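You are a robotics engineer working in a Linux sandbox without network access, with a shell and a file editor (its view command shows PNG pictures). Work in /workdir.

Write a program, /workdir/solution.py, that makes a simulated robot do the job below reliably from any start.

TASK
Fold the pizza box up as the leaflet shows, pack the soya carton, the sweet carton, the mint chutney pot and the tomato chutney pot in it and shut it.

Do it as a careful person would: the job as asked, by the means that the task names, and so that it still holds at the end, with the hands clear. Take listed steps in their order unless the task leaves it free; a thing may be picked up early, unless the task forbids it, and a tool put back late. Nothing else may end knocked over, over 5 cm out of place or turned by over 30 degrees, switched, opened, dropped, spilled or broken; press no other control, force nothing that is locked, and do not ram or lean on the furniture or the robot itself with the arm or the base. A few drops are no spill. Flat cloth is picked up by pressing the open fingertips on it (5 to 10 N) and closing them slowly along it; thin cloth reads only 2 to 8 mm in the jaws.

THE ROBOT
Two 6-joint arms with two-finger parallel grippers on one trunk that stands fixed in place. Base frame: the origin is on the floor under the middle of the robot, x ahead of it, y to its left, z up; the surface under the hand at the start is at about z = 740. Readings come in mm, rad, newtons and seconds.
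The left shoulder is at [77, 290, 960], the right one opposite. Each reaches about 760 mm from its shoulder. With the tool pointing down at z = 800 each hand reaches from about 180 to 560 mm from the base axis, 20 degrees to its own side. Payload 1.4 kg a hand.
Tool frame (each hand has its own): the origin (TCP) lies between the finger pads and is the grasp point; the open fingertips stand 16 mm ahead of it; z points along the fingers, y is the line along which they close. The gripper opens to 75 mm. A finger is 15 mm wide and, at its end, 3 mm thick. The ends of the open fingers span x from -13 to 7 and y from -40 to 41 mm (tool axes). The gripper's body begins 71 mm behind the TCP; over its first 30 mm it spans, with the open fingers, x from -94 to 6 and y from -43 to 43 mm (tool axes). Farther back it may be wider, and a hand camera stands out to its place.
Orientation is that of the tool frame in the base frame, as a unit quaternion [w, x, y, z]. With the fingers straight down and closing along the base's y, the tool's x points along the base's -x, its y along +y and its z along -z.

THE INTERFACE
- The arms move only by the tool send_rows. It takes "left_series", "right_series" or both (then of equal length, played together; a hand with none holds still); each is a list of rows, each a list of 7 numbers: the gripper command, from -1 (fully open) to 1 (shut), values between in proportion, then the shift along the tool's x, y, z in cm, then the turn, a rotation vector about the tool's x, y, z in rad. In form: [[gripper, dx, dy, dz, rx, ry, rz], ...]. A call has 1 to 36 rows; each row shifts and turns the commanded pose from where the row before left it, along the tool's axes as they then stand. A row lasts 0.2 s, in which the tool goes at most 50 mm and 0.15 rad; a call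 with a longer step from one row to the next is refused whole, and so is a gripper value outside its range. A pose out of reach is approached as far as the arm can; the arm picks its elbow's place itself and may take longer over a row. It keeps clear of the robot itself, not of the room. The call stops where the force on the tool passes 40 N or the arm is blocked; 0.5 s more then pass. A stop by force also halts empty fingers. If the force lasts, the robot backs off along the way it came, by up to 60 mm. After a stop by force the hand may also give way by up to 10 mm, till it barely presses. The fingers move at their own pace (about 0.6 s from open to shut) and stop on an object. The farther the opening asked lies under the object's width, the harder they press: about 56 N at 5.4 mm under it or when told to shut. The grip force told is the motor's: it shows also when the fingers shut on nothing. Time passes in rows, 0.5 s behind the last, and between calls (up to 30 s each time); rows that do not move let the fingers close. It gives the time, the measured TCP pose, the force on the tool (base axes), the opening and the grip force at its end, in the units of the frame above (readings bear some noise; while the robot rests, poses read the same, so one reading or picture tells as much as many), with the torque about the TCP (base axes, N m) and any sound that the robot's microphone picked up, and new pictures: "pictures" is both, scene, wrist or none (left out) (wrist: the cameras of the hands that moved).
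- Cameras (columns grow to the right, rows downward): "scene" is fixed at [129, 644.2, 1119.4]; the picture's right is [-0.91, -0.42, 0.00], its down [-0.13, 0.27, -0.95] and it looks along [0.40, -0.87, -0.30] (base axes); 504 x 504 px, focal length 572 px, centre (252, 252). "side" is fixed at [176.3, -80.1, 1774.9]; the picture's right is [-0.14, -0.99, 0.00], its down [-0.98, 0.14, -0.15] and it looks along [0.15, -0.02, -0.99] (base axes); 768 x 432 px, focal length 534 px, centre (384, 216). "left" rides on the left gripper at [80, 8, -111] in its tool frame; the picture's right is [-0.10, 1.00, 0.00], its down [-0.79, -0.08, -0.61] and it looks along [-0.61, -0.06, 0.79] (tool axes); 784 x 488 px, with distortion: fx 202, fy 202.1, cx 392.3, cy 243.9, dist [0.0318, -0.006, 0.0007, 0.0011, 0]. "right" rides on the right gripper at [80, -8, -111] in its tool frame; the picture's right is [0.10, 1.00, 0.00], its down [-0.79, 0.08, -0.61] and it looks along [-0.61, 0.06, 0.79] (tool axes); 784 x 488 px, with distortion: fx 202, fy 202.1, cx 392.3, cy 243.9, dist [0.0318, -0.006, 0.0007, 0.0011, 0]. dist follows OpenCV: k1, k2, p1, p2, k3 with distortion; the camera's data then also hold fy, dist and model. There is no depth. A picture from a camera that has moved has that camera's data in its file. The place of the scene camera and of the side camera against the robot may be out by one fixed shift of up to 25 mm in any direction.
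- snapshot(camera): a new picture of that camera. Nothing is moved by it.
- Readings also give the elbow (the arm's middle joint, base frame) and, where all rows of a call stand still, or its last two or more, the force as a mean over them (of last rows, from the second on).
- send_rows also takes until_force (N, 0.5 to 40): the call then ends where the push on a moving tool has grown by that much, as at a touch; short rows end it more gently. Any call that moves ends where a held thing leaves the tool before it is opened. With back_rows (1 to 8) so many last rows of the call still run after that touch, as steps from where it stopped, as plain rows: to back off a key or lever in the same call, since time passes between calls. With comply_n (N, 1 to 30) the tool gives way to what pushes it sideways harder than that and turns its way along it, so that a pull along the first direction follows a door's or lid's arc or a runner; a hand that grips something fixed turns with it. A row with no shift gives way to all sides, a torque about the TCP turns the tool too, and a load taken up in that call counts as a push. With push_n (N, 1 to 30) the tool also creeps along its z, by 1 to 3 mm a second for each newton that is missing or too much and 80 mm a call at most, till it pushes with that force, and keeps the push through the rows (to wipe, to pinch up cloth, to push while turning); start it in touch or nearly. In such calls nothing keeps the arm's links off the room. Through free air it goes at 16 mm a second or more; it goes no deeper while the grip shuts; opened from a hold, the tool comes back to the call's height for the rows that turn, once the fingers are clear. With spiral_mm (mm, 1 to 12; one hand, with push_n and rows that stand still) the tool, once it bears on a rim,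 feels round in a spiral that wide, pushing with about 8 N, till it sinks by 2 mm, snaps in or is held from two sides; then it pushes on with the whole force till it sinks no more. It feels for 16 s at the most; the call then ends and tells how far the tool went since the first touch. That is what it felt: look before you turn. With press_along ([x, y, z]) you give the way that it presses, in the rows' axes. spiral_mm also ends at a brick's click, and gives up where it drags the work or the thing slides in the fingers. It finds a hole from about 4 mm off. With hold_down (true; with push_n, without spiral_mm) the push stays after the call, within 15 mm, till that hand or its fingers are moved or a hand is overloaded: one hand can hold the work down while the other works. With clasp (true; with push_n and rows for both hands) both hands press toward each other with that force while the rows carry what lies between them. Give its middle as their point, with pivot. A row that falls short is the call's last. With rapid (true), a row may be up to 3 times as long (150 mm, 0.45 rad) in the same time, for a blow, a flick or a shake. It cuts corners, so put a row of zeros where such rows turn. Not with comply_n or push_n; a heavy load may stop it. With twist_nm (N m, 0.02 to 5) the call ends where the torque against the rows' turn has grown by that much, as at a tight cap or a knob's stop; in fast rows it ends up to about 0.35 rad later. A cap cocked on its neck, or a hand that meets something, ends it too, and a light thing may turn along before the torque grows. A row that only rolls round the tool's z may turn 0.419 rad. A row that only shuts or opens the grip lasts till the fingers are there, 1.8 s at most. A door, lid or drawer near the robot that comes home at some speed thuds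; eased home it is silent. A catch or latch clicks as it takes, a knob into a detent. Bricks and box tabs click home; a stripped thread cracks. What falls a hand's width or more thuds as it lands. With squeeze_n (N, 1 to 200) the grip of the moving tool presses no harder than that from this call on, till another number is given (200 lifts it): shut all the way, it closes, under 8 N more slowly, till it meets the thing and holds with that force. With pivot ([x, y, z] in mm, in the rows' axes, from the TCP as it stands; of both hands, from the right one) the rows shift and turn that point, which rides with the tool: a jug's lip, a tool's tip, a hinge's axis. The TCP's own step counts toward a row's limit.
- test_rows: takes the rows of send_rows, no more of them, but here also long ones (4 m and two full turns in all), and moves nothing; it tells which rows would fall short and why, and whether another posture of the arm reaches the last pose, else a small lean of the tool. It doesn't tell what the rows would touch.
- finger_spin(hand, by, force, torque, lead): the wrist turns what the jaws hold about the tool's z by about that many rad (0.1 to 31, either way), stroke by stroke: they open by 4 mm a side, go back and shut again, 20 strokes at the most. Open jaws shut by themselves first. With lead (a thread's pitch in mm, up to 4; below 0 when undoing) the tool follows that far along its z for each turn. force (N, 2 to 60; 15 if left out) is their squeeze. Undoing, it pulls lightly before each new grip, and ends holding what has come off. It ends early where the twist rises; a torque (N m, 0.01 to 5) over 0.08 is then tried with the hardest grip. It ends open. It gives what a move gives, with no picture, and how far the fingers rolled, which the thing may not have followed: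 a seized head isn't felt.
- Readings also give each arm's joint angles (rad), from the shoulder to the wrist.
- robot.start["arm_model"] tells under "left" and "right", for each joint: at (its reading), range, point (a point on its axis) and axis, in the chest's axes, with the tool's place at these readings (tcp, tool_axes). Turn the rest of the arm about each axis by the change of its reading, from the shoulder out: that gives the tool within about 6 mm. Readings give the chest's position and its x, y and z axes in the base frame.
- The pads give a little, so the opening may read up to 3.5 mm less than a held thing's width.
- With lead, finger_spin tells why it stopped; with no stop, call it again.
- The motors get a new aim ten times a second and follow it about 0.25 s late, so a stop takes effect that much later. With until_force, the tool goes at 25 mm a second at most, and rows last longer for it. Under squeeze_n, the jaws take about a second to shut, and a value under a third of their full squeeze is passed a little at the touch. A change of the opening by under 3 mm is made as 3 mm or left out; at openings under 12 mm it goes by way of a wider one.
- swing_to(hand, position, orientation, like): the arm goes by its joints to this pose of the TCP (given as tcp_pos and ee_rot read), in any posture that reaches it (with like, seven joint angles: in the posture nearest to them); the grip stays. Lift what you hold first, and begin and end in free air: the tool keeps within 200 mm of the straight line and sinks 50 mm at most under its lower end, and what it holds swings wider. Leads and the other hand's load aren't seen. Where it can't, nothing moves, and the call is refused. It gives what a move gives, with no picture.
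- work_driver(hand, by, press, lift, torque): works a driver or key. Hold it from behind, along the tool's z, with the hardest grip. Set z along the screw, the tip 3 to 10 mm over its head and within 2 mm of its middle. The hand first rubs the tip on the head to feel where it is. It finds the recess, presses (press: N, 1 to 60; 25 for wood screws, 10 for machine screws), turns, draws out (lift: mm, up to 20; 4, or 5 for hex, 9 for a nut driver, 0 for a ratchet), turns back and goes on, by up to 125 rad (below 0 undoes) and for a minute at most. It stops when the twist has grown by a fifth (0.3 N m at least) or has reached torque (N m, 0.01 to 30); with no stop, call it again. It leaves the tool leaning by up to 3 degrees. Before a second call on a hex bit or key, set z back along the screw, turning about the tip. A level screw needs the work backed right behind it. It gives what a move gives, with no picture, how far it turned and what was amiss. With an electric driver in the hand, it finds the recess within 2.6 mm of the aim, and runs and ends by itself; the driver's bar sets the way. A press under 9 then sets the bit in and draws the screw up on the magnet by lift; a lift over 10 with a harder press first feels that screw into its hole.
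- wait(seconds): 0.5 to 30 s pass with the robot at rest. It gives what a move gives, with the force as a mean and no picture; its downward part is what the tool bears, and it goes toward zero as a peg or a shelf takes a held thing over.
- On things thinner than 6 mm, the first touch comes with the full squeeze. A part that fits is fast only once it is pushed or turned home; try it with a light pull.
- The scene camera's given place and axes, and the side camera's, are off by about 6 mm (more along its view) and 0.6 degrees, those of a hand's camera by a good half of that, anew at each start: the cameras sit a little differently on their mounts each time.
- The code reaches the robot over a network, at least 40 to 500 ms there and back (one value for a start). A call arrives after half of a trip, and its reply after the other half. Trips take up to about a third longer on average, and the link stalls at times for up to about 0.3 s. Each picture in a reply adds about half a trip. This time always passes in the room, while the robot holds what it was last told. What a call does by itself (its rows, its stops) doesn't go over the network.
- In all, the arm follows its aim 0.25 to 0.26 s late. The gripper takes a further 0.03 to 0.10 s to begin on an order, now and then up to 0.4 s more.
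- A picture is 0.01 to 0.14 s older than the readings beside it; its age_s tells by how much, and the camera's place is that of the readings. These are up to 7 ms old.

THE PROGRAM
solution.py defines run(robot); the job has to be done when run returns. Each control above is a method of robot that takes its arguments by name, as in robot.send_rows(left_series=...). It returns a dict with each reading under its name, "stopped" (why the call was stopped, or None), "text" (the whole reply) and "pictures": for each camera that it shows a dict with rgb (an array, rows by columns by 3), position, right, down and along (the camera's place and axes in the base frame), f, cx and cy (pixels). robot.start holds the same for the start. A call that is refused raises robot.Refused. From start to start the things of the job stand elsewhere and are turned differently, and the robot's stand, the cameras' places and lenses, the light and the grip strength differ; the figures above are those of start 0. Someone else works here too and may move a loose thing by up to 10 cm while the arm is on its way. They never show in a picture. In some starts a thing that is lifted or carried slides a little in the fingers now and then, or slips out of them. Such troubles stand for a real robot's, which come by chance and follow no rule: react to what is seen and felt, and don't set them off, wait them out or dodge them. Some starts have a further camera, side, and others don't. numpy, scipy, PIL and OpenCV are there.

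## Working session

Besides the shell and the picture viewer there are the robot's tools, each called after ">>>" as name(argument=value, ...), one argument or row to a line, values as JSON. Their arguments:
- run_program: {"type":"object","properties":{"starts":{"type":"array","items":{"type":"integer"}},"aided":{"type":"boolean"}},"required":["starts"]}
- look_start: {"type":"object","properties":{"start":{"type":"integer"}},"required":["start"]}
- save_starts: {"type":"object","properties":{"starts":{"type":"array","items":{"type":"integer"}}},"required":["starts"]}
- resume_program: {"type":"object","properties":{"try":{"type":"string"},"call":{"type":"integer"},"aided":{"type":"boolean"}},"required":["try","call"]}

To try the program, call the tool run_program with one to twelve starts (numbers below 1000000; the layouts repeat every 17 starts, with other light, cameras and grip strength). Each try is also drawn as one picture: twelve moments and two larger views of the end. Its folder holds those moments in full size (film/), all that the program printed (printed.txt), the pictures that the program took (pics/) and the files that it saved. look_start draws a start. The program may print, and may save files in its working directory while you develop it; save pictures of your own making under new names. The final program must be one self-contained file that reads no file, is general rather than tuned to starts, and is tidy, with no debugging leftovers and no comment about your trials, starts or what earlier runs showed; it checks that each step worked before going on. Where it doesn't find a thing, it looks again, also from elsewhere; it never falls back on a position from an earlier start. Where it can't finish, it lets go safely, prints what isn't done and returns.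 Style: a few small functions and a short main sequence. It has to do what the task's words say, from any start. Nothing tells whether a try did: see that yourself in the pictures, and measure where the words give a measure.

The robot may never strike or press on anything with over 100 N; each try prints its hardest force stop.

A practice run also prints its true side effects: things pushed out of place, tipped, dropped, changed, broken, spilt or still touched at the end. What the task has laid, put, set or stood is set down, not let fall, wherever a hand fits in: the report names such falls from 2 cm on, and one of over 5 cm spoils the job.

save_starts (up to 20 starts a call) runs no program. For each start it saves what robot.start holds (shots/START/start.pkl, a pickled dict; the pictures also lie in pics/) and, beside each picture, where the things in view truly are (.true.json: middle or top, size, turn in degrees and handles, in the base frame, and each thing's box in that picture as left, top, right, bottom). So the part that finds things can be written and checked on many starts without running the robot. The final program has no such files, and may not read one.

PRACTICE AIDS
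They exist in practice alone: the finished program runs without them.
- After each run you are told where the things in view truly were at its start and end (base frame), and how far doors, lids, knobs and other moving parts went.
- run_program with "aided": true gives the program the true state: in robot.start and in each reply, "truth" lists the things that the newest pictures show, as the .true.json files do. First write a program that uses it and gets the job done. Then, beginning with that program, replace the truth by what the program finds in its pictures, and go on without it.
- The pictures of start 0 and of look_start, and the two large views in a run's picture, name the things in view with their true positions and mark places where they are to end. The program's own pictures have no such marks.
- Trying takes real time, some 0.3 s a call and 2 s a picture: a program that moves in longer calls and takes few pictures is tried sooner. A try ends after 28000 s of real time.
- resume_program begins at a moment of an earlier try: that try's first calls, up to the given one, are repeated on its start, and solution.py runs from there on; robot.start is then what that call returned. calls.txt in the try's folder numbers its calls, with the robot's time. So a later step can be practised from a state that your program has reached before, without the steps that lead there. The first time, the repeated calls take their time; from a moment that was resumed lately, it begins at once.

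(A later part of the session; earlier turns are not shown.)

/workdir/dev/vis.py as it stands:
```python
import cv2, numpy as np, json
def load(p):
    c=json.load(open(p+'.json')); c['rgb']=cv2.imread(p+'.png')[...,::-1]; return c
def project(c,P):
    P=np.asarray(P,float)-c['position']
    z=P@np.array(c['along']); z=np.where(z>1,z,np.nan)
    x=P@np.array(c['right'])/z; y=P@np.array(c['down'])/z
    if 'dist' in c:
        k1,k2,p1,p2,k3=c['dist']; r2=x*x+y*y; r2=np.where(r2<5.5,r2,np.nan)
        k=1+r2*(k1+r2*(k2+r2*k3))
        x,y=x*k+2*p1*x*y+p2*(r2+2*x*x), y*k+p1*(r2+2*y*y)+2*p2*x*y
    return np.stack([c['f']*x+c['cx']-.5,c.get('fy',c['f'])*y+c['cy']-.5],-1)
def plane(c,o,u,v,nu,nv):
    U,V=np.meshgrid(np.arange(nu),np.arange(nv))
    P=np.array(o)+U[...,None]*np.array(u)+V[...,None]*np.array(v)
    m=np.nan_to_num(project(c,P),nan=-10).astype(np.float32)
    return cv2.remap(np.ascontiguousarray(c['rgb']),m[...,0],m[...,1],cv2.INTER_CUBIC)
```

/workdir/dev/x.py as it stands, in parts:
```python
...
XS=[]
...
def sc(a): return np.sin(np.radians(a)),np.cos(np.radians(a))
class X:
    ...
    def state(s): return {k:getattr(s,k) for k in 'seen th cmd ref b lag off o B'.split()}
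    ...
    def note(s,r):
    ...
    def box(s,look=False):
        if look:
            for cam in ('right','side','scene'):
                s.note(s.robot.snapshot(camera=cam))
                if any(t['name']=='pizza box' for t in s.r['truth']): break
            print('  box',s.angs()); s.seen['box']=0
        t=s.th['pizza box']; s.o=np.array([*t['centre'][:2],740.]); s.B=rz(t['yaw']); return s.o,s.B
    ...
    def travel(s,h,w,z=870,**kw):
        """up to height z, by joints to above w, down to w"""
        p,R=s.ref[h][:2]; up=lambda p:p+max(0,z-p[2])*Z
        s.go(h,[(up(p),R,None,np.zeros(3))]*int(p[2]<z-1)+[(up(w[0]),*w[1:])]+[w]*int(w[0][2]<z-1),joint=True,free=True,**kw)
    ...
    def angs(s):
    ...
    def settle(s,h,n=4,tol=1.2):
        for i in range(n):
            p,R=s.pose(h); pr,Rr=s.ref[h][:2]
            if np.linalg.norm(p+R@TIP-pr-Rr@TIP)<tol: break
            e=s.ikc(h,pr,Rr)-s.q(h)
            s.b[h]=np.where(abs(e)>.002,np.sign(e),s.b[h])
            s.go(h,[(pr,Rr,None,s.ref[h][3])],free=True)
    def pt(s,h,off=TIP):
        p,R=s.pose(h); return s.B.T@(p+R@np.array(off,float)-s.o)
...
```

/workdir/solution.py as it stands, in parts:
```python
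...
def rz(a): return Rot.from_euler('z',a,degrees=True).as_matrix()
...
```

```bash
cd /workdir && ls && ls dev tmp | head -120 && cat mk pr && wc -l dev/*.py
```

```text
dev
mk
pics
pr
runs
shots
solution.py
start0
tmp
dev:
coll.py
e1.py
e2.py
e3.py
fit0.py
h.py
kin.py
lib0.py
tail.py
vis.py
x.py

tmp:
a.png
a.py
b.py
c.py
cal.pkl
d.py
left.npz
m0.png
m1.png
mont.py
mont2.py
mont3.py
r.py
right.npz
#!/bin/bash
cd /workdir; cat dev/lib0.py dev/kin.py dev/coll.py dev/x.py dev/h.py dev/${1:-e1}.py dev/tail.py > solution.py
#!/bin/bash
cd /workdir; d=$(ls -d runs/*|tail -${1:-1}|head -1); echo $d; grep -v '^\s*$' $d/printed.txt | cut -c1-330
   20 dev/coll.py
   15 dev/e1.py
   11 dev/e2.py
   16 dev/e3.py
   60 dev/fit0.py
   36 dev/h.py
   36 dev/kin.py
   18 dev/lib0.py
    8 dev/tail.py
   17 dev/vis.py
  121 dev/x.py
  358 total
```

```bash
cd /workdir && cat dev/lib0.py dev/kin.py dev/coll.py dev/x.py dev/h.py dev/tail.py
```

```text
import numpy as np, cv2, json, pickle
from scipy.spatial.transform import Rotation as Rot
np.set_printoptions(precision=1, suppress=True, linewidth=160)
def qmat(q): return Rot.from_quat([q[1],q[2],q[3],q[0]]).as_matrix()
def matq(R):
    q=Rot.from_matrix(R).as_quat(); return [q[3],q[0],q[1],q[2]]
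DOWN=np.diag([-1.,1,-1])
def rz(a): return Rot.from_euler('z',a,degrees=True).as_matrix()
def ry(a): return Rot.from_euler('y',a,degrees=True).as_matrix()
def rx(a): return Rot.from_euler('x',a,degrees=True).as_matrix()
def rows_to(p0,R0,p1,R1,g,step=40,ang=0.13):
    rv=Rot.from_matrix(R0.T@R1).as_rotvec()
    n=int(max(1,np.ceil(np.linalg.norm(p1-p0)/step),np.ceil(np.linalg.norm(rv)/ang)))
    rows=[];R=R0
    for i in range(n):
        rows.append([g,*(R.T@(p1-p0)/n/10),*(rv/n)])
        R=R@Rot.from_rotvec(rv/n).as_matrix()
    return [[float(x) for x in r] for r in rows]
SIDE = {'left': 1.0, 'right': -1.0}
LIMITS = np.array([[-2.58, 3.02], [-1.53, 2.05], [0.30, 3.05], [-1.535, 1.535], [0.04, 3.10], [-2.059, 2.059]])
def ik(hand, p, R):
    """Joint angles for a TCP pose and the least margin (rad) to a joint limit; the margin is negative out of reach."""
    s = SIDE[hand]
    w = p - R @ [44.0, 0.0, 166.3] - [60.0, 300.0 * s, 960.0]
    az = np.arctan2(w[1], w[0])
    x, _, z = (rz(-np.degrees(az)) @ R).T
    pitch = np.pi + np.arctan2(-z[0], -z[2])
    q5 = np.pi / 2 + s * np.arcsin(np.clip(z[1], -1, 1))
    axis5 = np.array([np.cos(pitch), 0.0, -np.sin(pitch)])
    q6 = s * np.arctan2(np.cross(axis5, x) @ -z, axis5 @ x)
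    a = np.hypot(w[0], w[1]) - 20.0 - 74.0 * np.sin(pitch)
    b = w[2] - 74.0 * np.cos(pitch)
    d = np.hypot(a, b)
    c = (d * d - 264.0 ** 2 - 252.3 ** 2) / (2 * 264.0 * 252.3)
    bend = np.arccos(np.clip(c, -1, 1))
    q1 = np.arctan2(a, b) - np.arctan2(252.3 * np.sin(bend), 264.0 + 252.3 * np.cos(bend))
    q3 = bend + 0.2402
    q = np.array([-s * az, q1, q3, pitch - q1 - q3, q5, q6])
    margin = min((q - LIMITS[:, 0]).min(), (LIMITS[:, 1] - q).min())
    return q, (margin if c < 1 else min(margin, (516.3 - d) / 100))
def fk(hand, q):
    """TCP position, orientation and the 6 x 6 Jacobian (mm, rad) at the joint angles q."""
    s = SIDE[hand]
    links = (([0, 0, -s], [60, 300 * s, 960]), ([0, 1, 0], [20, 0, 0]), ([0, 1, 0], [0, 0, 264]),
             ([0, 1, 0], [-60, 0, 245]), ([-s, 0, 0], [0, 0, 74]), ([0, 1, 0], [0, 0, 0]))
    p, R, points, axes = np.zeros(3), np.eye(3), [], []
    for angle, (axis, offset) in zip(q, links):
        p = p + R @ offset
        points.append(p)
        axes.append(R @ axis)
        R = R @ Rot.from_rotvec(angle * np.array(axis, float)).as_matrix()
    R = R @ np.array([[1, 0, 0], [0, 0, -s], [0, s, 0]])
    p = p + R @ [44.0, 0.0, 166.3]
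    return p, R, np.vstack([np.cross(axes, p - np.array(points)).T, np.array(axes).T])
from scipy.spatial import cKDTree
def hand_cloud(h,w):
    P=[]
    for H in np.arange(0,81,5.):
        x0=-5-H if H<=53 else max(-99,-58-(H-53)*2.3); t=3+min(H,62)*.31
        for x in np.linspace(x0,7,int((7-x0)/6)+2):
            tt=3+(t-3)*np.clip((x-x0)/25+H/100,0,1)
            for s in(1,-1): P+=[(x,s*w/2,16-H),(x,s*(w/2+tt),16-H)]
    for x in np.linspace(-94,6,13):
        for y in np.linspace(-45,45,12): P+=[(x,y,-71),(x,y,-101)]
    for z in np.arange(-100,-215,-8):
        for a in np.arange(0,6.28,.3): r=30 if z>-140 else 40; P.append((-44+r*np.cos(a),r*np.sin(a),z))
    for x in np.arange(-10,80,6): P.append((x,8*SIDE[h],-122))
    for d in np.random.default_rng(0).normal(size=(40,3)): P.append([88,8*SIDE[h],-118]+15*d/np.linalg.norm(d))
    return np.array(P)
CLOUD={}
def cloud(h,p,R,g):
    w=round(37.5*(1-g)/15)*15
    if (h,w) not in CLOUD: CLOUD[h,w]=hand_cloud(h,w)
    return p+CLOUD[h,w]@R.T
TIP=np.array([0,0,16.]); Z=np.array([0,0,1.])
KP=np.array([80,80,80,10,10,10.])
LAG=np.array([6,12,13,8,7,7.])*1e-3
XS=[]
CAL={412:{'left':[1.8,-.6,.5,-3.5,1.1,-3.5],'right':[-1.3,-1.5,2.1,-3.1,-2.7,-1.5]},392:{'left':[-.4,-.3,1.2,-.9,-.2,-1.4],'right':[-.7,-.5,1.6,.4,-1.2,1.7]}}
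HOME={'left':(np.array([270,330,960.]),rz(10)@DOWN),'right':(np.array([270,-400,960.]),rz(-10)@DOWN)}
AB={'left lid wing':'lw','right lid wing':'rw','lid':'lid','lid flap':'flap'}
def sc(a): return np.sin(np.radians(a)),np.cos(np.radians(a))
class X:
    def __init__(s,robot,state=None):
        XS.append(s); s.near=99; s.seen={}; s.robot=robot; s.r=robot.start; s.th={}; s.log=[]; s.cmd={}; s.ref={}
        s.b={h:np.zeros(6) for h in SIDE}; s.lag={h:np.array([-LAG,LAG]) for h in SIDE}
        if state: s.__dict__.update(state); s.note(s.r); return
        s.note(s.r); s.off={h:np.radians(v) for h,v in CAL[int(s.th['pizza box']['centre'][0])].items()}; s.box()
        for h in ('left','right') if s.r['left_tcp_pos'][1]>-s.r['right_tcp_pos'][1] else ('right','left'): s.swing(h,*HOME[h])
    def state(s): return {k:getattr(s,k) for k in 'seen th cmd ref b lag off o B'.split()}
    def swing(s,h,p,R):
        q0=s.q(h); q=ik(h,p,R)[0]; pc,Rc,_=fk(h,q-s.corr(h,q)); g=s.cmd[h][2] if h in s.cmd else -1
        s.cmd[h]=[pc,Rc,g]; s.ref[h]=[p,R,g,np.zeros(3)]; s.b[h]=np.clip((q-q0)/LAG,-1,1)
        s.note(s.robot.swing_to(hand=h,position=[float(v) for v in pc],orientation=[float(v) for v in matq(Rc)],like=[float(v) for v in np.insert(q,2,0)]))
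    def corr(s,h,q):
        return s.off[h]+[-.0033*s.b[h][0],.0013*(8.6*np.sin(q[1])+5.3*np.sin(q[1]+q[2]-.24)+1.5*np.sin(q[1:4].sum())-9),0,0,0,0]
    def q(s,h): return ik(h,np.array(s.r[h+'_tcp_pos']),qmat(s.r[h+'_ee_rot']))[0]
    def pose(s,h): q=s.q(h); return fk(h,q+s.corr(h,q))[:2]
    def ikc(s,h,p,R): q=ik(h,p,R)[0]; return q-s.corr(h,q)
    def note(s,r):
        s.r=r if 'left_tcp_pos' in r else {**s.r,**r}
        s.log.append(dict(cmd={h:list(v) for h,v in s.cmd.items()},b=dict(s.b),r={k:v for k,v in r.items() if k!='pictures'}))
        for t in r.get('truth') or []: s.th[t['name'].replace('pizza box ','')]=t
        for k,v in r.items():
            if not (k.startswith(('left_','right_','chest','stopped')) or 'allow a turn' in k or k in('t','text','truth','pictures','arm_model','taken')):
                print('  ##',k,':',str(v)[:200])
                if 'out of reach' in k: raise RuntimeError('short')
        if r.get('stopped'): print('  ## stopped',r['stopped'])
    def box(s,look=False):
        if look:
            for cam in ('right','side','scene'):
                s.note(s.robot.snapshot(camera=cam))
                if any(t['name']=='pizza box' for t in s.r['truth']): break
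            print('  box',s.angs()); s.seen['box']=0
        t=s.th['pizza box']; s.o=np.array([*t['centre'][:2],740.]); s.B=rz(t['yaw']); return s.o,s.B
    def W(s,*p): return s.o+s.B@np.array(p,float)
    def rows(s,h,path,step,ang,joint=False):
        out=[]
        for w in path:
            p0,R0,g0,F0=s.ref[h]
            p1,R1=w[:2]; g1=g0 if w[2] is None else w[2]; F1=w[3]; off=w[4] if len(w)>4 else TIP
            q1,m=ik(h,p1,R1)
            if ik(h,*fk(h,q1-s.corr(h,q1))[:2])[1]<0 or m<-.06: raise RuntimeError(f'unreachable {h} {p1} {q1.round(2)} {m:.2f}')
            rv=Rot.from_matrix(R0.T@R1).as_rotvec(); qa=q0=ik(h,p0,R0)[0]
            n=int(max(1,np.ceil(np.linalg.norm(p1-p0)/step),np.ceil(np.linalg.norm(rv)/ang),np.ceil(np.linalg.norm(F1-F0)/2.5),np.ceil(abs(q1-q0).max()/ang)*joint))
            for i in range(1,n+1):
                u=i/n; R=R0@Rot.from_rotvec(u*rv).as_matrix(); p=(1-u)*(p0+R0@off)+u*(p1+R1@off)-R@off; F=F0+u*(F1-F0)
                q=qa+u*(q1-qa) if joint else ik(h,p,R)[0]; J=fk(h,q)[2]
                s.b[h]=np.clip(s.b[h]+2*(q-q0)/LAG,-1,1); q0=q; lo,hi=s.lag[h]
                tau=J.T@np.r_[F/1000,np.cross(R@off,F)/1000]
                pc,Rc,_=fk(h,q-s.corr(h,q)+(lo+hi)/2+s.b[h]*(hi-lo)/2+tau/KP)
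                o='left' if h=='right' else 'right'
                if o in s.ref and np.linalg.norm(p-s.ref[o][0])<330:
                    d=cKDTree(cloud(o,*s.ref[o][:3])).query(cloud(h,*fk(h,q)[:2],g0+u*(g1-g0)),distance_upper_bound=60)[0].min()
                    if d<8: raise RuntimeError(f'hands {d:.0f} {h} {s.B.T@(p+R@off-s.o)}')
                    s.near=min(s.near,d)
                out+=rows_to(*s.cmd[h][:2],pc,Rc,g0+u*(g1-g0),49,.149); s.cmd[h]=[pc,Rc,g0+u*(g1-g0)]
            s.ref[h]=[p1,R1,g1,F1]
        return out
    def go(s,h,path,step=35,ang=.11,still=0,tag=None,free=False,joint=False,**kw):
        q0=s.q(h)
        rows=s.rows(h,path,step,ang,joint); rows+=[[s.cmd[h][2],0,0,0,0,0,0]]*still
        for i in range(0,len(rows),36):
            k=dict(kw)
            if i+36<len(rows): k.pop('pictures',None)
            s.note(s.robot.send_rows(**{h+'_series':rows[i:i+36]},**k))
        if free:
            q=s.q(h); E=ik(h,*s.cmd[h][:2])[0]-q
            for j,d in enumerate(s.b[h]):
                k=int(d>0)
                if abs(d)>.95 and (d*(q[j]-q0[j])>.003 or d*E[j]>d*s.lag[h][k,j]): s.lag[h][k,j]=np.clip(E[j],-.04,.04)
        if tag is not None: s.rep(h,path[-1][4] if len(path[-1])>4 else TIP,tag)
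        return s.r
    def travel(s,h,w,z=870,**kw):
        """up to height z, by joints to above w, down to w"""
        p,R=s.ref[h][:2]; up=lambda p:p+max(0,z-p[2])*Z
        s.go(h,[(up(p),R,None,np.zeros(3))]*int(p[2]<z-1)+[(up(w[0]),*w[1:])]+[w]*int(w[0][2]<z-1),joint=True,free=True,**kw)
    def home(s,h): s.travel(h,(*HOME[h],-1,np.zeros(3)))
    def angs(s):
        T={t['name'].replace('pizza box ',''):t for t in s.r.get('truth') or []}; b=T.get('pizza box'); o=''
        for n,t in T.items():
            if 'now' in t and abs(s.seen.get(n,0)-t['now'])>=.5: s.seen[n]=t['now']; o+=f" {AB.get(n) or ''.join(w[0] for w in n.split())}={t['now']:.1f}"
        if b:
            v=np.r_[s.B.T@(b['centre']-s.o-1.5*Z),(b['yaw']-np.degrees(np.arctan2(s.B[1,0],s.B[0,0]))+180)%360-180,b['tilt']]
            if abs(v-s.seen.get('box',0)).max()>1.3: s.seen['box']=v; o+=f' box{v.round()}'
        if s.near<25: o+=f' near{s.near:.0f}'
        s.near=99; return o
    def look(s,cam):
        s.note(s.robot.snapshot(camera=cam)); print('  look',cam,s.angs())
    def T(s,yaw,tilt=0,az=0):
        """tool down, its x at box azimuth yaw; then its top leans by tilt towards box azimuth az"""
        return s.B@rz(az)@ry(tilt)@rz(yaw-az)@np.diag([1.,-1,-1])
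    def at(s,p,R,g=None,F=(0,0,0),off=(0,0,16),fp=None):
        return (s.W(*p)-R@np.array(off,float),R,g,s.B@np.array(F,float),np.array(off if fp is None else fp,float))
    def wait(s,t=1):
        s.note(s.robot.wait(seconds=t)); print('  wait',s.angs())
    def settle(s,h,n=4,tol=1.2):
        for i in range(n):
            p,R=s.pose(h); pr,Rr=s.ref[h][:2]
            if np.linalg.norm(p+R@TIP-pr-Rr@TIP)<tol: break
            e=s.ikc(h,pr,Rr)-s.q(h)
            s.b[h]=np.where(abs(e)>.002,np.sign(e),s.b[h])
            s.go(h,[(pr,Rr,None,s.ref[h][3])],free=True)
    def pt(s,h,off=TIP):
        p,R=s.pose(h); return s.B.T@(p+R@np.array(off,float)-s.o)
    def w(s,h): return s.r[h+'_gripper_width']
    def Fw(s,h,off=TIP):
        """force on the tip (box axes), least squares weighted by each joint's friction"""
        q=s.q(h); p,R,J=fk(h,q); lo,hi=s.lag[h]
        E=ik(h,*s.cmd[h][:2])[0]-q-(lo+hi)/2-s.b[h]*(hi-lo)/2
        Jt=(J[:3]+np.cross(J[3:].T,R@np.array(off,float)).T)/1000
        w=1/(KP*LAG)
        return s.B.T@-np.linalg.lstsq(Jt.T*w[:,None],KP*E*w,rcond=None)[0]
    def rep(s,h,off=TIP,tag=''):
        print(f'{tag:5s}',h[0],s.pt(h,off),'F',s.Fw(h,off),'w%.0f'%s.w(h),s.angs())
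G=lambda w:float(np.clip(1-w/37.5,-1,1))
def hold(x,h,P,R,f=18,z=3):
    P=np.array([*P,0.]); x.travel(h,x.at(P+(z+12)*Z,R,1))
    x.go(h,[x.at(P+(z-4)*Z,R),x.at(P+z*Z,R,F=(0,0,-f))],step=5)
class Crease:
    def __init__(c,x,h,H,az,yaw,L,quiet=False):
        c.x,c.h,c.az,c.yaw,c.L=x,h,az,yaw,L; c.n=rz(az)[:,0]; c.sg=np.sign((rz(yaw)@[0,-1,0])@c.n); c.H=np.array([*H,0.]); c.quiet=quiet
    def off(c,f,w): return (0,f*w/2*c.sg,16)
    def tip(c,f):
        p=c.x.pt(c.h,c.off(f,c.x.w(c.h)))-c.H; return np.array([p@c.n,p[2]])
    def at(c,f,uz,t,w,g=None,F=0,fp=None,Fu=0):
        return c.x.at(c.H+uz[0]*c.n+uz[1]*Z,c.x.T(c.yaw,t,c.az),g,Fu*c.n-F*Z,c.off(f,w),None if fp is None else c.off(fp,w))
    def go(c,*a,tag=None,**k):
        c.x.go(c.h,a,**k); w=c.x.w(c.h)
        if tag and not c.quiet: print(f'{tag:6s}in',c.tip(-1),'out',c.tip(1),'w',w,c.x.r[c.h+'_grip_force'],c.x.angs())
        return w
    def reach(c,w):
        x=c.x; x.travel(c.h,w,z=0 if np.linalg.norm(x.ref[c.h][0]-w[0])<70 else 870); x.settle(c.h)
    def leave(c,t,Fz):
        A=c.tip(-1); A[1]=3; w=c.x.w(c.h)
        c.go(c.at(-1,A,t,75,-1,4),still=1,ang=.05,step=12); c.go(c.at(-1,A+[0,12],t,75),c.at(-1,A+[0,20],0,75),tag='off',step=12)
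    def lift(c,gap=4,Fz=26,N=11,psi=22):
        c.reach(c.at(1,(c.L+gap,8),4,75,-1)); c.go(c.at(1,(c.L+gap,-4),4,75),step=2.5); O=c.tip(1)
        c.go(c.at(1,O,1.8,75,F=14,fp=0)); w=75-gap-3
        w=c.go(c.at(1,O,1.8,w,G(w-1),F=14,fp=0),still=1,squeeze_n=8,tag='close'); O[0]=c.tip(1)[0]
        w=c.go(c.at(1,O,1.8,w,F=Fz,fp=0),tag='load'); A=c.tip(-1); A[1]=2.5
        w0=w=c.go(c.at(-1,A,0,w,G(w-4),F=Fz),c.at(-1,A,-5,w,1,F=Fz),ang=.03,squeeze_n=N,tag='5')
        w=c.go(c.at(-1,A,-psi,w-2,F=Fz),ang=.05,tag=str(psi))
        c.leave(-psi,Fz); return w>w0-8
    def fold(c,a,psi,w1,back=None,Fz=26,N=11):
        A=np.array([-a,3.]); c.reach(c.at(-1,A+[0,8],0,75,-1)); c.go(c.at(-1,A-[0,4],0,75),step=3); A[0]=c.tip(-1)[0]
        c.go(c.at(-1,A,0,75,F=Fz),tag='load'); A[0]=c.tip(-1)[0]
        for t,w in zip(psi,w1): c.go(c.at(-1,A,-t,w,G(w),F=Fz),ang=.04,step=3,squeeze_n=N,tag=f'{t}/{w}')
        if back is not None: t=back; c.go(c.at(-1,A,-t,w,F=Fz,fp=.3),ang=.04,tag='back')
        c.go(c.at(-1,A,-psi[-1],w+15,G(w+15),F=Fz*.6),c.at(-1,A,-20,75,-1,F=8),step=5,ang=.06)
        c.go(c.at(-1,A+[0,10],-20,75),c.at(-1,A+[0,15],0,75),step=12,tag='off')

_run=run
def run(robot):
    try: _run(robot)
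    except Exception:
        import traceback; print(traceback.format_exc()[-700:])
    if XS: pickle.dump(XS[0].log,open('log.pkl','wb'))
    print('\n'*3000+' '*3000)
```

View /workdir/start0/pics/000_side.png

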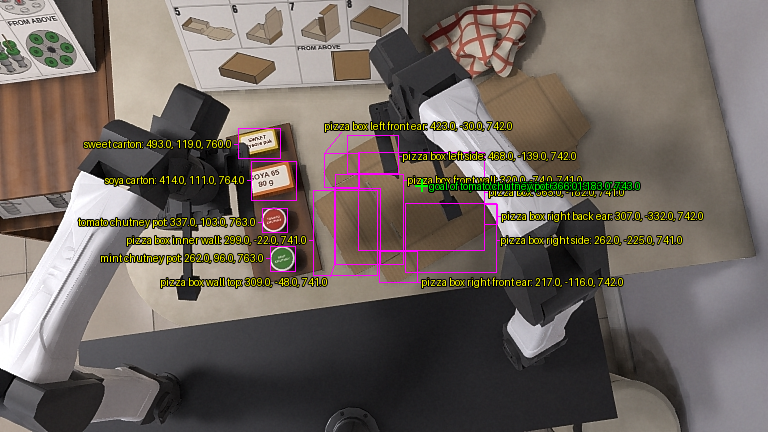

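View /workdir/start0/pics/000_scene.png

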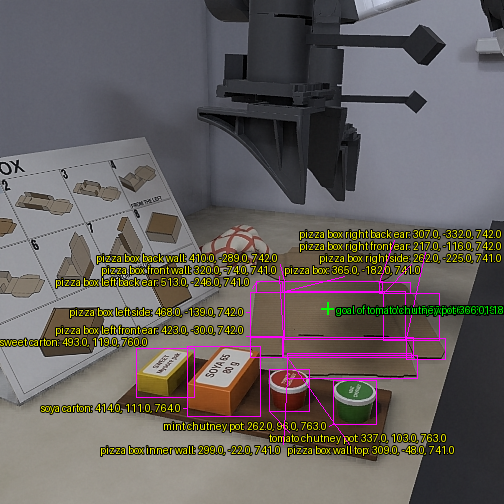

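```bash
cd /workdir && cat dev/e2.py dev/e3.py dev/fit0.py tmp/c.py; ls runs; ls runs/024_start3 runs/024_start3/film; python3 -c "import mujoco; print(mujoco.__version__)"; which gcc g++ cc
```

```text
def run(robot):
    x=X(robot); h='right'
    for sd in (-1,1):
        c=Crease(x,h,(86.5*sd,20),90-90*sd,90,50)
        for i in range(3):
            ok=c.lift(); x.box(True)
            if ok: break
        c.fold(21,(3,20,30,36,38),(68,62,50,35,18)); x.box(True)
        c.fold(49,(10,25,33,35),(66,56,42,32),back=15,N=14); x.box(True)
        x.go(h,[c.at(-1,(-49,75),0,75)])
    pickle.dump(x.state(),open('state.pkl','wb'))
PARK={'left':(np.array([200,520,1000.]),rz(40)@DOWN),'right':(np.array([200,-560,1000.]),rz(-40)@DOWN)}
def run(robot):
    x=X(robot); x.box(); rng=np.random.default_rng(1)
    for h in SIDE: x.go(h,[(*PARK[h],-1,np.zeros(3))],tag=None,step=45,ang=.14)
    for h in ('right','left'):
        n=0; prev=None
        while n<22:
            P=np.array([rng.uniform(-140,140),rng.uniform(-200,150) if h=='left' else rng.uniform(-100,330),rng.uniform(40,170)])
            w=x.at(P,x.T(rng.uniform(-110,110),rng.uniform(-45,15),rng.uniform(-35,35)),-1)
            q,m=ik(h,*w[:2])
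            if m<.08 or (w[0]-w[1][:,2]*150)[0]<270 or w[0][0]<260 or w[0][0]>520: continue
            p0,R0=x.ref[h][:2]; mid=((p0+w[0])/2+[0,0,30],R0@Rot.from_rotvec(Rot.from_matrix(R0.T@w[1]).as_rotvec()/2).as_matrix())
            if ik(h,*mid)[1]<.03 or abs(ik(h,*mid)[0][5]-(q[5]+ik(h,p0,R0)[0][5])/2)>.5: continue
            x.go(h,[(*mid,-1,np.zeros(3)),w],still=2,tag=None,pictures='wrist'); n+=1
        x.go(h,[(x.ref[h][0]+[0,0,60],x.ref[h][1],-1,np.zeros(3)),(*PARK[h],-1,np.zeros(3))],tag=None)
    x.look('side'); x.look('scene')
import sys; sys.path.insert(0,'/workdir/dev')
from vis import *
from scipy.spatial.transform import Rotation as Rot
from scipy.optimize import least_squares
from scipy.ndimage import map_coordinates
import glob,pickle
exec(open('/workdir/dev/lib0.py').read()); exec(open('/workdir/dev/kin.py').read())
def tobox(c,o,B):
    d=dict(c); d['position']=B.T@(np.array(c['position'])-o)
    for k in ('right','down','along'): d[k]=B.T@np.array(c[k])
    return d
def moved(c,v):
    d=dict(c); R=Rot.from_rotvec(v[3:]).as_matrix(); d['position']=c['position']+v[:3]
    for k in ('right','down','along'): d[k]=R@c[k]
    return d
# segments of the outline, counter-clockwise for X>0 (outside on the right)
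HALF=[((2,-196),(28,-196)),((34,-199),(61,-199)),((68,-196),(78,-196)),((80.8,-192),(83.8,-152)),((93,-147),(122,-147)),((126,-144),(133.7,-128.5)),((134.8,-122),(134.8,-92)),
      ((136.5,-85),(136.5,85)),((134.8,92),(134.8,122)),((133.7,128.5),(126,144)),((122,146.5),(105,146.5)),((105,160),(114,172)),((117,178),(122.6,191)),((123.8,198),(123.8,288)),((121,292.6),(89,305)),((75.5,319),(65.5,353)),((60,356),(2,356))]
def samples(H=HALF,step=5):
    P=[];N=[];I=[]
    for i,(a,b) in enumerate(H):
        a,b=np.array(a,float),np.array(b,float); L=np.linalg.norm(b-a); t=(b-a)/L
        for u in np.linspace(0,1,int(L/step)+2):
            for s in (1,-1):
                P.append([s*(a+u*(b-a))[0],(a+u*(b-a))[1],3]); N.append([s*t[1],-t[0],0]); I.append(i)
    return np.array(P),np.array(N),np.array(I)
def brown(rgb):
    f=cv2.GaussianBlur(rgb.astype(np.float32),(0,0),.7)+4
    return np.log(f)
def fit(c,H=HALF,ranges=(25,12,6,3,3),dbg=False):
    P,N,I=samples(H); L=brown(c['rgb']); v=np.zeros(6)
    for rg in ranges:
        d=moved(c,v)
        Q=P.copy(); Q[:,2]=np.where(((d['position']-P)*N).sum(1)>0,0,3)   # silhouette edge
        u0=project(d,Q); t=np.cross([0,0,1],N); tu=project(d,Q+t)-u0; nu=project(d,Q+N)-u0
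        n=np.stack([tu[:,1],-tu[:,0]],1); n/=np.linalg.norm(n,axis=1)[:,None]; n*=np.sign((n*nu).sum(1))[:,None]
        s=np.arange(-rg-2,rg+2.01,.5); U=u0[:,None]+s[None,:,None]*n[:,None]
        ok=np.isfinite(U).all((1,2))&(U[...,0].min(1)>1)&(U[...,1].min(1)>1)&(U[...,0].max(1)<L.shape[1]-2)&(U[...,1].max(1)<L.shape[0]-2)
        U=np.nan_to_num(U).astype(np.float32); V=cv2.remap(L,U[...,0],U[...,1],cv2.INTER_LINEAR)
        ch=V[...,0]-V[...,2]; g=ch[:,:-8]-ch[:,8:]
        ins=ch[:,:-8]; g=np.where((ins>.45)&(V[:,8:,1]>V[:,:-8,1]-.1),g,0)
        k=g.argmax(1); ok&=g.max(1)>.15
        # refine on blue-channel gradient
        b=V[...,2]; gb=b[:,2:]-b[:,:-2]; e=np.zeros(len(P))
        for i in np.where(ok)[0]:
            j=k[i]+3; w=np.clip(gb[i,max(0,j-3):j+4],0,None)**2; ss=s[1:-1][max(0,j-3):j+4]
            if w.sum()<1e-6: ok[i]=False; continue
            e[i]=(w*ss).sum()/w.sum()
        T=u0+e[:,None]*n
        f=lambda v:np.nan_to_num(((project(moved(c,v),Q[ok])-T[ok])*n[ok]).sum(1))
        r=least_squares(lambda v:np.r_[f(v),v[:3]/30,v[3:]/.1],v,loss='cauchy',f_scale=max(.5,rg/6),x_scale=[1,1,1,.005,.005,.005]); v=r.x
    res=f(v); sc=np.abs((nu*n).sum(1))[ok]
    cov=np.linalg.inv(r.jac.T@r.jac)*.25
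    return moved(c,v),v,res,I[ok],-res/sc,cov,(Q[ok],T[ok],n[ok])
def truth_box(run):
    log=[l for l in pickle.load(open(run+'/log.pkl','rb')) if 'left_tcp_pos' in l['r']]
    T={}
    for l in log:
        for t in l['r'].get('truth') or []: T[t['name']]=t
    t=T['pizza box']; return log,np.array([*t['centre'][:2],740.]),rz(t['yaw'])
import sys; sys.path.insert(0,'/workdir/tmp')
from b import *
def ortho(C):
    u,_,vt=np.linalg.svd(C); return u@vt
for (run,h),(o,B,D) in out.items():
    print(run,h)
    for d in D:
        c0=d['c0']; C0=ortho(np.array([c0['right'],c0['down'],c0['along']]).T)
        d['Cm']=d['R'].T@C0; d['pm']=d['R'].T@(c0['position']-d['p'])
        d['C']=ortho(np.array([d['d'][k] for k in('right','down','along')]).T); d['pc']=d['d']['position']
        d['q']=ik(h,d['p'],d['R'])[0]; d['g']=grav(h,d['q']); d['E']=ik(h,*d['cmd'][:2])[0]-d['q']
        cov=d['cov']+np.diag([.1,.1,.1,1e-3*.5,1e-3*.5,1e-3*.5])**2
        d['W']=np.linalg.cholesky(np.linalg.inv(cov)).T
    Cm=ortho(np.mean([d['Cm'] for d in D],0)); pm=np.mean([d['pm'] for d in D],0)
    for name,use in (('off',[]),('off+cam',['cam']),('+grav',['cam','g']),('+lash',['cam','g','l']),('+gsign',['cam','g','s']),('all',['cam','g','l','s'])):
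        def model(v,d):
            dq=v[:6].copy()
            if 'g' in use: dq+=v[15:21]*(d['g']-np.array([0,9,5,0,0,0]))
            if 'l' in use: dq+=v[21:27]*np.tanh(d['E']/.003)
            if 's' in use: dq+=v[27:33]*np.tanh(d['g']/.03)
            p,R,_=fk(h,d['q']+dq); c=v[6:12] if 'cam' in use else np.zeros(6)
            B2=B@Rot.from_rotvec([0,0,v[14]]).as_matrix(); o2=o+[v[12],v[13],0]
            return B2.T@(p+R@(pm+c[:3])-o2),B2.T@R@Rot.from_rotvec(c[3:]).as_matrix()@Cm
        def err(v,d):
            p,C=model(v,d); return np.r_[p-d['pc'],Rot.from_matrix(C@d['C'].T).as_rotvec()]
        sig=np.r_[[.05]*6,[3]*3,[.01]*3,.3,.3,.005,[.02]*6,[.01]*12]
        r=least_squares(lambda v:np.r_[np.concatenate([d['W']@err(v,d) for d in D]),v/sig],np.zeros(33),x_scale=sig,loss='soft_l1')
        v=r.x; e=[]
        for d in D:
            if np.sqrt(np.diag(d['cov']))[:3].max()<1.5:
                z=err(v,d); t=d['C']@Cm.T@([0,0,16]-pm); e.append(np.r_[z[:3]+np.cross(z[3:],t),np.degrees(z[3:])])
        print(f'{name:8s} cost {r.cost:.0f} rms',np.sqrt(np.mean(np.square(e),0)),'off',np.degrees(v[:6]).round(1),'cam',v[6:9].round(1),np.degrees(v[9:12]).round(1))
        if name=='all': print('   g',np.degrees(v[15:21]),'lash',np.degrees(v[21:27]),'sign',np.degrees(v[27:33]))
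002_start0
003_start0
004_start0
005_start2
006_start2
007_start3
008_start3
009_start3
010_start3
011_start3
012_start3
013_start3
014_start12
015_start3
016_start3
017_start13
017_start3
018_start3
019_start3
020_start3
021_start3
022_start3
023_start3
024_start3
runs/024_start3:
calls.txt
film
film.png
log.pkl
pics
printed.txt
solution.py

runs/024_start3/film:
00_0s.png
01_14s.png
02_19s.png
03_31s.png
04_43s.png
05_53s.png
06_59s.png
07_71s.png
08_82s.png
09_93s.png
10_99s.png
11_108s.png
3.10.0which: no gcc in (/usr/local/sbin:/usr/local/bin:/usr/sbin:/usr/bin:/sbin:/bin)
which: no g++ in (/usr/local/sbin:/usr/local/bin:/usr/sbin:/usr/bin:/sbin:/bin)
which: no cc in (/usr/local/sbin:/usr/local/bin:/usr/sbin:/usr/bin:/sbin:/bin)
```

```bash
cd /workdir && ./pr | head -70; python3 - <<'E'
import json
T=json.load(open('shots/3/pics/000_side.true.json')) if __import__('os').path.exists('shots/3/pics/000_side.true.json') else None
import glob
print(glob.glob('shots/3/*')+glob.glob('shots/3/pics/*'))
E
```

```text
runs/024_start3
close in [-14.   3.] out [54.3  0.3] w 68.3 0.1 
load  in [-17.6   0.4] out [50.6 -2.8] w 68.2 0.2 
5     in [-11.1   0.5] out [22.6  2.3] w 33.8 0.0 
22    in [-18.3  -1.4] out [-18.3  -1.4] w 0.0 34.3 
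off   in [-18.2  23.2] out [56.8 23.8] w 75.0 0.1 
  box 
close in [-19.4   1.2] out [53.8 -2.1] w 73.2 6.4 
load  in [-22.9  -0.6] out [50.2 -4. ] w 73.2 6.1  ls=1.0
5     in [-22.9  -0.1] out [49.3  6.1] w 72.4 11.0  ls=11.8
22    in [-26.5  -0.8] out [26.1 18.3] w 55.9 0.0  ls=5.5
off   in [-27.7  23.5] out [47.3 23.3] w 75.0 0.1 
  box 
close in [-19.4   1.3] out [53.8 -1.7] w 73.3 7.9 
load  in [-22.6  -0.1] out [50.7 -3.6] w 73.3 7.8 
5     in [-22.5   0.1] out [50.   6.3] w 72.7 13.3  ls=13.4
22    in [-25.2  -0.7] out [38.3 23.6] w 68.0 6.8  ls=36.2
off   in [-26.6  23.8] out [48.4 23. ] w 75.0 0.1  ls=14.8
  box 
load  in [-21.7  -0.1] out [53.2 -0.7] w 74.9 0.0  ls=11.6
3/68  in [-22.4  -0. ] out [49.6  4.3] w 72.2 12.5  ls=17.2
20/62 in [-27.   -0.7] out [37.1 21.4] w 67.8 8.7  ls=41.9
30/50 in [-19.2  -0.8] out [25.2 26. ] w 51.9 4.9  ls=46.9 box[ 9.  1. -0.  1.  0.]
36/35 in [-16.8  -0.5] out [19.4 27.6] w 45.8 14.7  ls=48.6 box[15.  1. -0.  1.  0.]
38/18 in [-19.6  -3.9] out [15.2 25.6] w 45.6 14.5  ls=51.7
off   in [-26.6  17. ] out [48.4 15.9] w 75.0 0.1  ls=24.8 box[18.  2.  0.  2.  0.]
  box 
load  in [-50.9   1.2] out [24.1  0.7] w 75.0 0.2  ls=24.2 box[30.  3. -1.  2.  0.]
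10/66 in [-54.    0.7] out [14.7 12.7] w 69.8 11.6  ls=36.2
25/56 in [-51.5   0.4] out [ 1.  24.5] w 57.8 3.8  ls=55.6 box[32.  2. -1.  2.  0.]
33/42 in [-45.8   0.4] out [-8.3 25.4] w 45.1 12.6  ls=54.1 box[43.  3. -1.  3.  0.]
35/32 in [-46.3   0.3] out [-10.   26.9] w 45.0 12.6  ls=56.3
back  in [-45.5  -1.4] out [-2.6 11.8] w 44.9 11.8  ls=37.1
off   in [-52.8  19. ] out [21.8 18.7] w 74.6 0.0  ls=28.3 box[47.  3. -1.  3.  0.]
  box 
  ## right hand out of reach, approached as far as the arm can : row 1 (row 1: the arm would meet the robot's body; short by 5.0 mm and 0.0 rad)
ution.py", line 213, in reach
    x=c.x; x.travel(c.h,w,z=0 if np.linalg.norm(x.ref[c.h][0]-w[0])<70 else 870); x.settle(c.h)
                                                                                  ~~~~~~~~^^^^^
  File "solution.py", line 183, in settle
    s.go(h,[(pr,Rr,None,s.ref[h][3])],free=True)
    ~~~~^^^^^^^^^^^^^^^^^^^^^^^^^^^^^^^^^^^^^^^^
  File "solution.py", line 146, in go
    s.note(s.robot.send_rows(**{h+'_series':rows[i:i+36]},**k))
    ~~~~~~^^^^^^^^^^^^^^^^^^^^^^^^^^^^^^^^^^^^^^^^^^^^^^^^^^^^^
  File "solution.py", line 107, in note
    if 'out of reach' in k: raise RuntimeError('short')
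                            ^^^^^^^^^^^^^^^^^^^^^^^^^^^
RuntimeError: short
['shots/3/start.pkl', 'shots/3/pics', 'shots/3/pics/000_scene.png', 'shots/3/pics/000_left.json', 'shots/3/pics/000_left.png', 'shots/3/pics/000_side.true.json', 'shots/3/pics/000_scene.json', 'shots/3/pics/000_scene.true.json', 'shots/3/pics/000_right.true.json', 'shots/3/pics/000_right.png', 'shots/3/pics/000_left.true.json', 'shots/3/pics/000_side.json', 'shots/3/pics/000_right.json', 'shots/3/pics/000_side.png']
```

```bash
cd /workdir && cat runs/024_start3/calls.txt | head -8 && python3 - <<'E'
import re
s=open('dev/x.py').read()
s=s.replace("s.log.append(dict(cmd={h:list(v) for h,v in s.cmd.items()},b=dict(s.b),r={k:v for k,v in r.items() if k!='pictures'}))\n        for t in r.get('truth') or []: s.th[t['name'].replace('pizza box ','')]=t",
"for t in r.get('truth') or []: s.th[t['name'].replace('pizza box ','')]=t\n        s.n+=1; s.log.append(dict(n=s.n,state=pickle.dumps(s.state()),r={k:v for k,v in r.items() if k!='pictures'}))")
s=s.replace("def __init__(s,robot,state=None):\n        XS.append(s);","def __init__(s,robot):\n        state=STATE and pickle.loads(STATE); s.n=-1; XS.append(s);")
s=s.replace("if state: s.__dict__.update(state); s.note(s.r); return","if state: s.__dict__.update(state); s.n-=1; s.note(s.r); s.box(); return")
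s=s.replace("for k in 'seen th cmd ref b lag off o B'.split()}","for k in 'n seen th cmd ref b lag off o B'.split() if hasattr(s,k)}")
s=s.replace("print('  box',s.angs()); s.seen['box']=0","print(' ',s.n,'box',s.angs()); s.seen['box']=0")
open('dev/x.py','w').write(s)
open('mk','w').write('''#!/usr/bin/env python3
import sys,pickle,glob,os
os.chdir('/workdir'); st=None
if len(sys.argv)>2:
    d=glob.glob(f'runs/{int(sys.argv[2]):03d}_*'+(sys.argv[4] if len(sys.argv)>4 else ''))[0]; L=pickle.load(open(d+'/log.pkl','rb'))
    st=[l for l in L if l['n']==int(sys.argv[3])][0]['state']; print(d)
open('solution.py','w').write(f'STATE={st!r}\\n'+''.join(open(f'dev/{n}.py').read() for n in ['lib0','kin','coll','x','h',sys.argv[1],'tail']))
''')
E
cat > dev/h.py <<'E'
G=lambda w:float(np.clip(1-w/37.5,-1,1))
def hold(x,h,P,R,f=18,z=3):
    P=np.array([*P,0.]); x.travel(h,x.at(P+(z+12)*Z,R,1))
    x.go(h,[x.at(P+(z-4)*Z,R),x.at(P+z*Z,R,F=(0,0,-f))],step=5)
class Crease:
    def __init__(c,x,h,H,az,yaw,L,quiet=False):
        c.x,c.h,c.az,c.yaw,c.L=x,h,az,yaw,L; c.n=rz(az)[:,0]; c.sg=np.sign((rz(yaw)@[0,-1,0])@c.n); c.H=np.array([*H,0.]); c.quiet=quiet
    def off(c,f,w): return (0,f*w/2*c.sg,16)
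    def tip(c,f):
        p=c.x.pt(c.h,c.off(f,c.x.w(c.h)))-c.H; return np.array([p@c.n,p[2]])
    def at(c,f,uz,t,w,g=None,F=0,fp=None,Fu=0):
        return c.x.at(c.H+uz[0]*c.n+uz[1]*Z,c.x.T(c.yaw,t,c.az),g,Fu*c.n-F*Z,c.off(f,w),None if fp is None else c.off(fp,w))
    def go(c,*a,tag=None,**k):
        c.x.go(c.h,a,**k); w=c.x.w(c.h)
        if tag and not c.quiet: print(f'{tag:5s}',*c.tip(-1).round(1),'|',*c.tip(1).round(1),'w',w,round(c.x.r[c.h+'_grip_force']),c.x.angs())
        return w
    def reach(c,w,z=870):
        x=c.x; x.travel(c.h,w,z=0 if np.linalg.norm(x.ref[c.h][0]-w[0])<70 else z)
    def angle(c,a,psi,w):
        s,k=sc(psi); d=w-1.5-a*k
        if d>0: return psi+np.degrees(np.arccos(min(1,d/c.L)))
        return 90+psi+np.degrees(np.arctan2(-d,a*s+1.5))
    def width(c,a,psi,th):
        s,k=sc(psi); return a*k+1.5+(c.L*sc(th-psi)[1] if th<90+psi else -(a*s+1.5)*np.tan(np.radians(th-90-psi)))
    def bend(c,rest,goal,psi=28,Fz=28,N=9,N2=15,gap=4):
        x=c.x; a=min(.8*c.L,75-gap-c.L*sc(rest)[1]-1.5*sc(rest)[0])
        c.reach(c.at(-1,(-a,c.L+10),3.5,75,-1)); c.go(c.at(-1,(-a,12),3.5,75),free=True,step=15); x.settle(c.h)
        c.go(c.at(-1,(-a,1),3.5,75),step=3); A=c.tip(-1); a=-A[0]; A[1]=3
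        c.go(c.at(-1,A,2.8,75,F=Fz,fp=-.7),tag='load'); A[0]=c.tip(-1)[0]
        w=c.go(c.at(-1,A,2,75-gap,G(75-gap-5),F=Fz,fp=-.9),c.at(-1,A,1,75-gap,F=Fz),ang=.008,still=1,squeeze_n=N,tag='close')
        w=c.go(c.at(-1,A,-psi,w-5,G(w-11),F=Fz),ang=.07,squeeze_n=N,tag='turn')
        end=c.width(a,psi,goal); par=c.width(a,psi,90+psi)
        while w>end+2:
            aim=max(end,w-10); hard=aim<par+5
            w0,w=w,c.go(c.at(-1,A,-psi,aim,G(aim-1.5),F=Fz,Fu=-3.*hard),still=1,squeeze_n=N2 if hard else N,tag='%.0f'%aim)
            if w>w0-3: break
        c.go(c.at(-1,A,-5,75,-1,F=Fz/2),step=6,ang=.06); c.go(c.at(-1,A+[0,8],0,75),c.at(-1,(A[0],c.L+10),0,75),step=20)
        th=c.angle(a,psi,w); print(f' a {a:.0f} est {th:.0f}'); return th
    def fold(c,goal):
        rest=0
        for i in range(5):
            th=c.bend(rest,goal); c.x.box(True)
            if th>goal-10: return
            rest=0 if th<85 else .57*th-10
E
cat > dev/e4.py <<'E'
def run(robot):
    x=X(robot); h='right'
    for sd in (-1,1):
        c=Crease(x,h,(86.5*sd,20),90-90*sd,90,50); c.fold(160)
E
./mk e4
```

```text
1 1.1 s swing_to
2 2.6 s swing_to
3 7.8 s send_rows
4 8.6 s send_rows
5 9.4 s send_rows
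6 10.2 s send_rows
7 11.0 s send_rows
8 12.6 s send_rows
```

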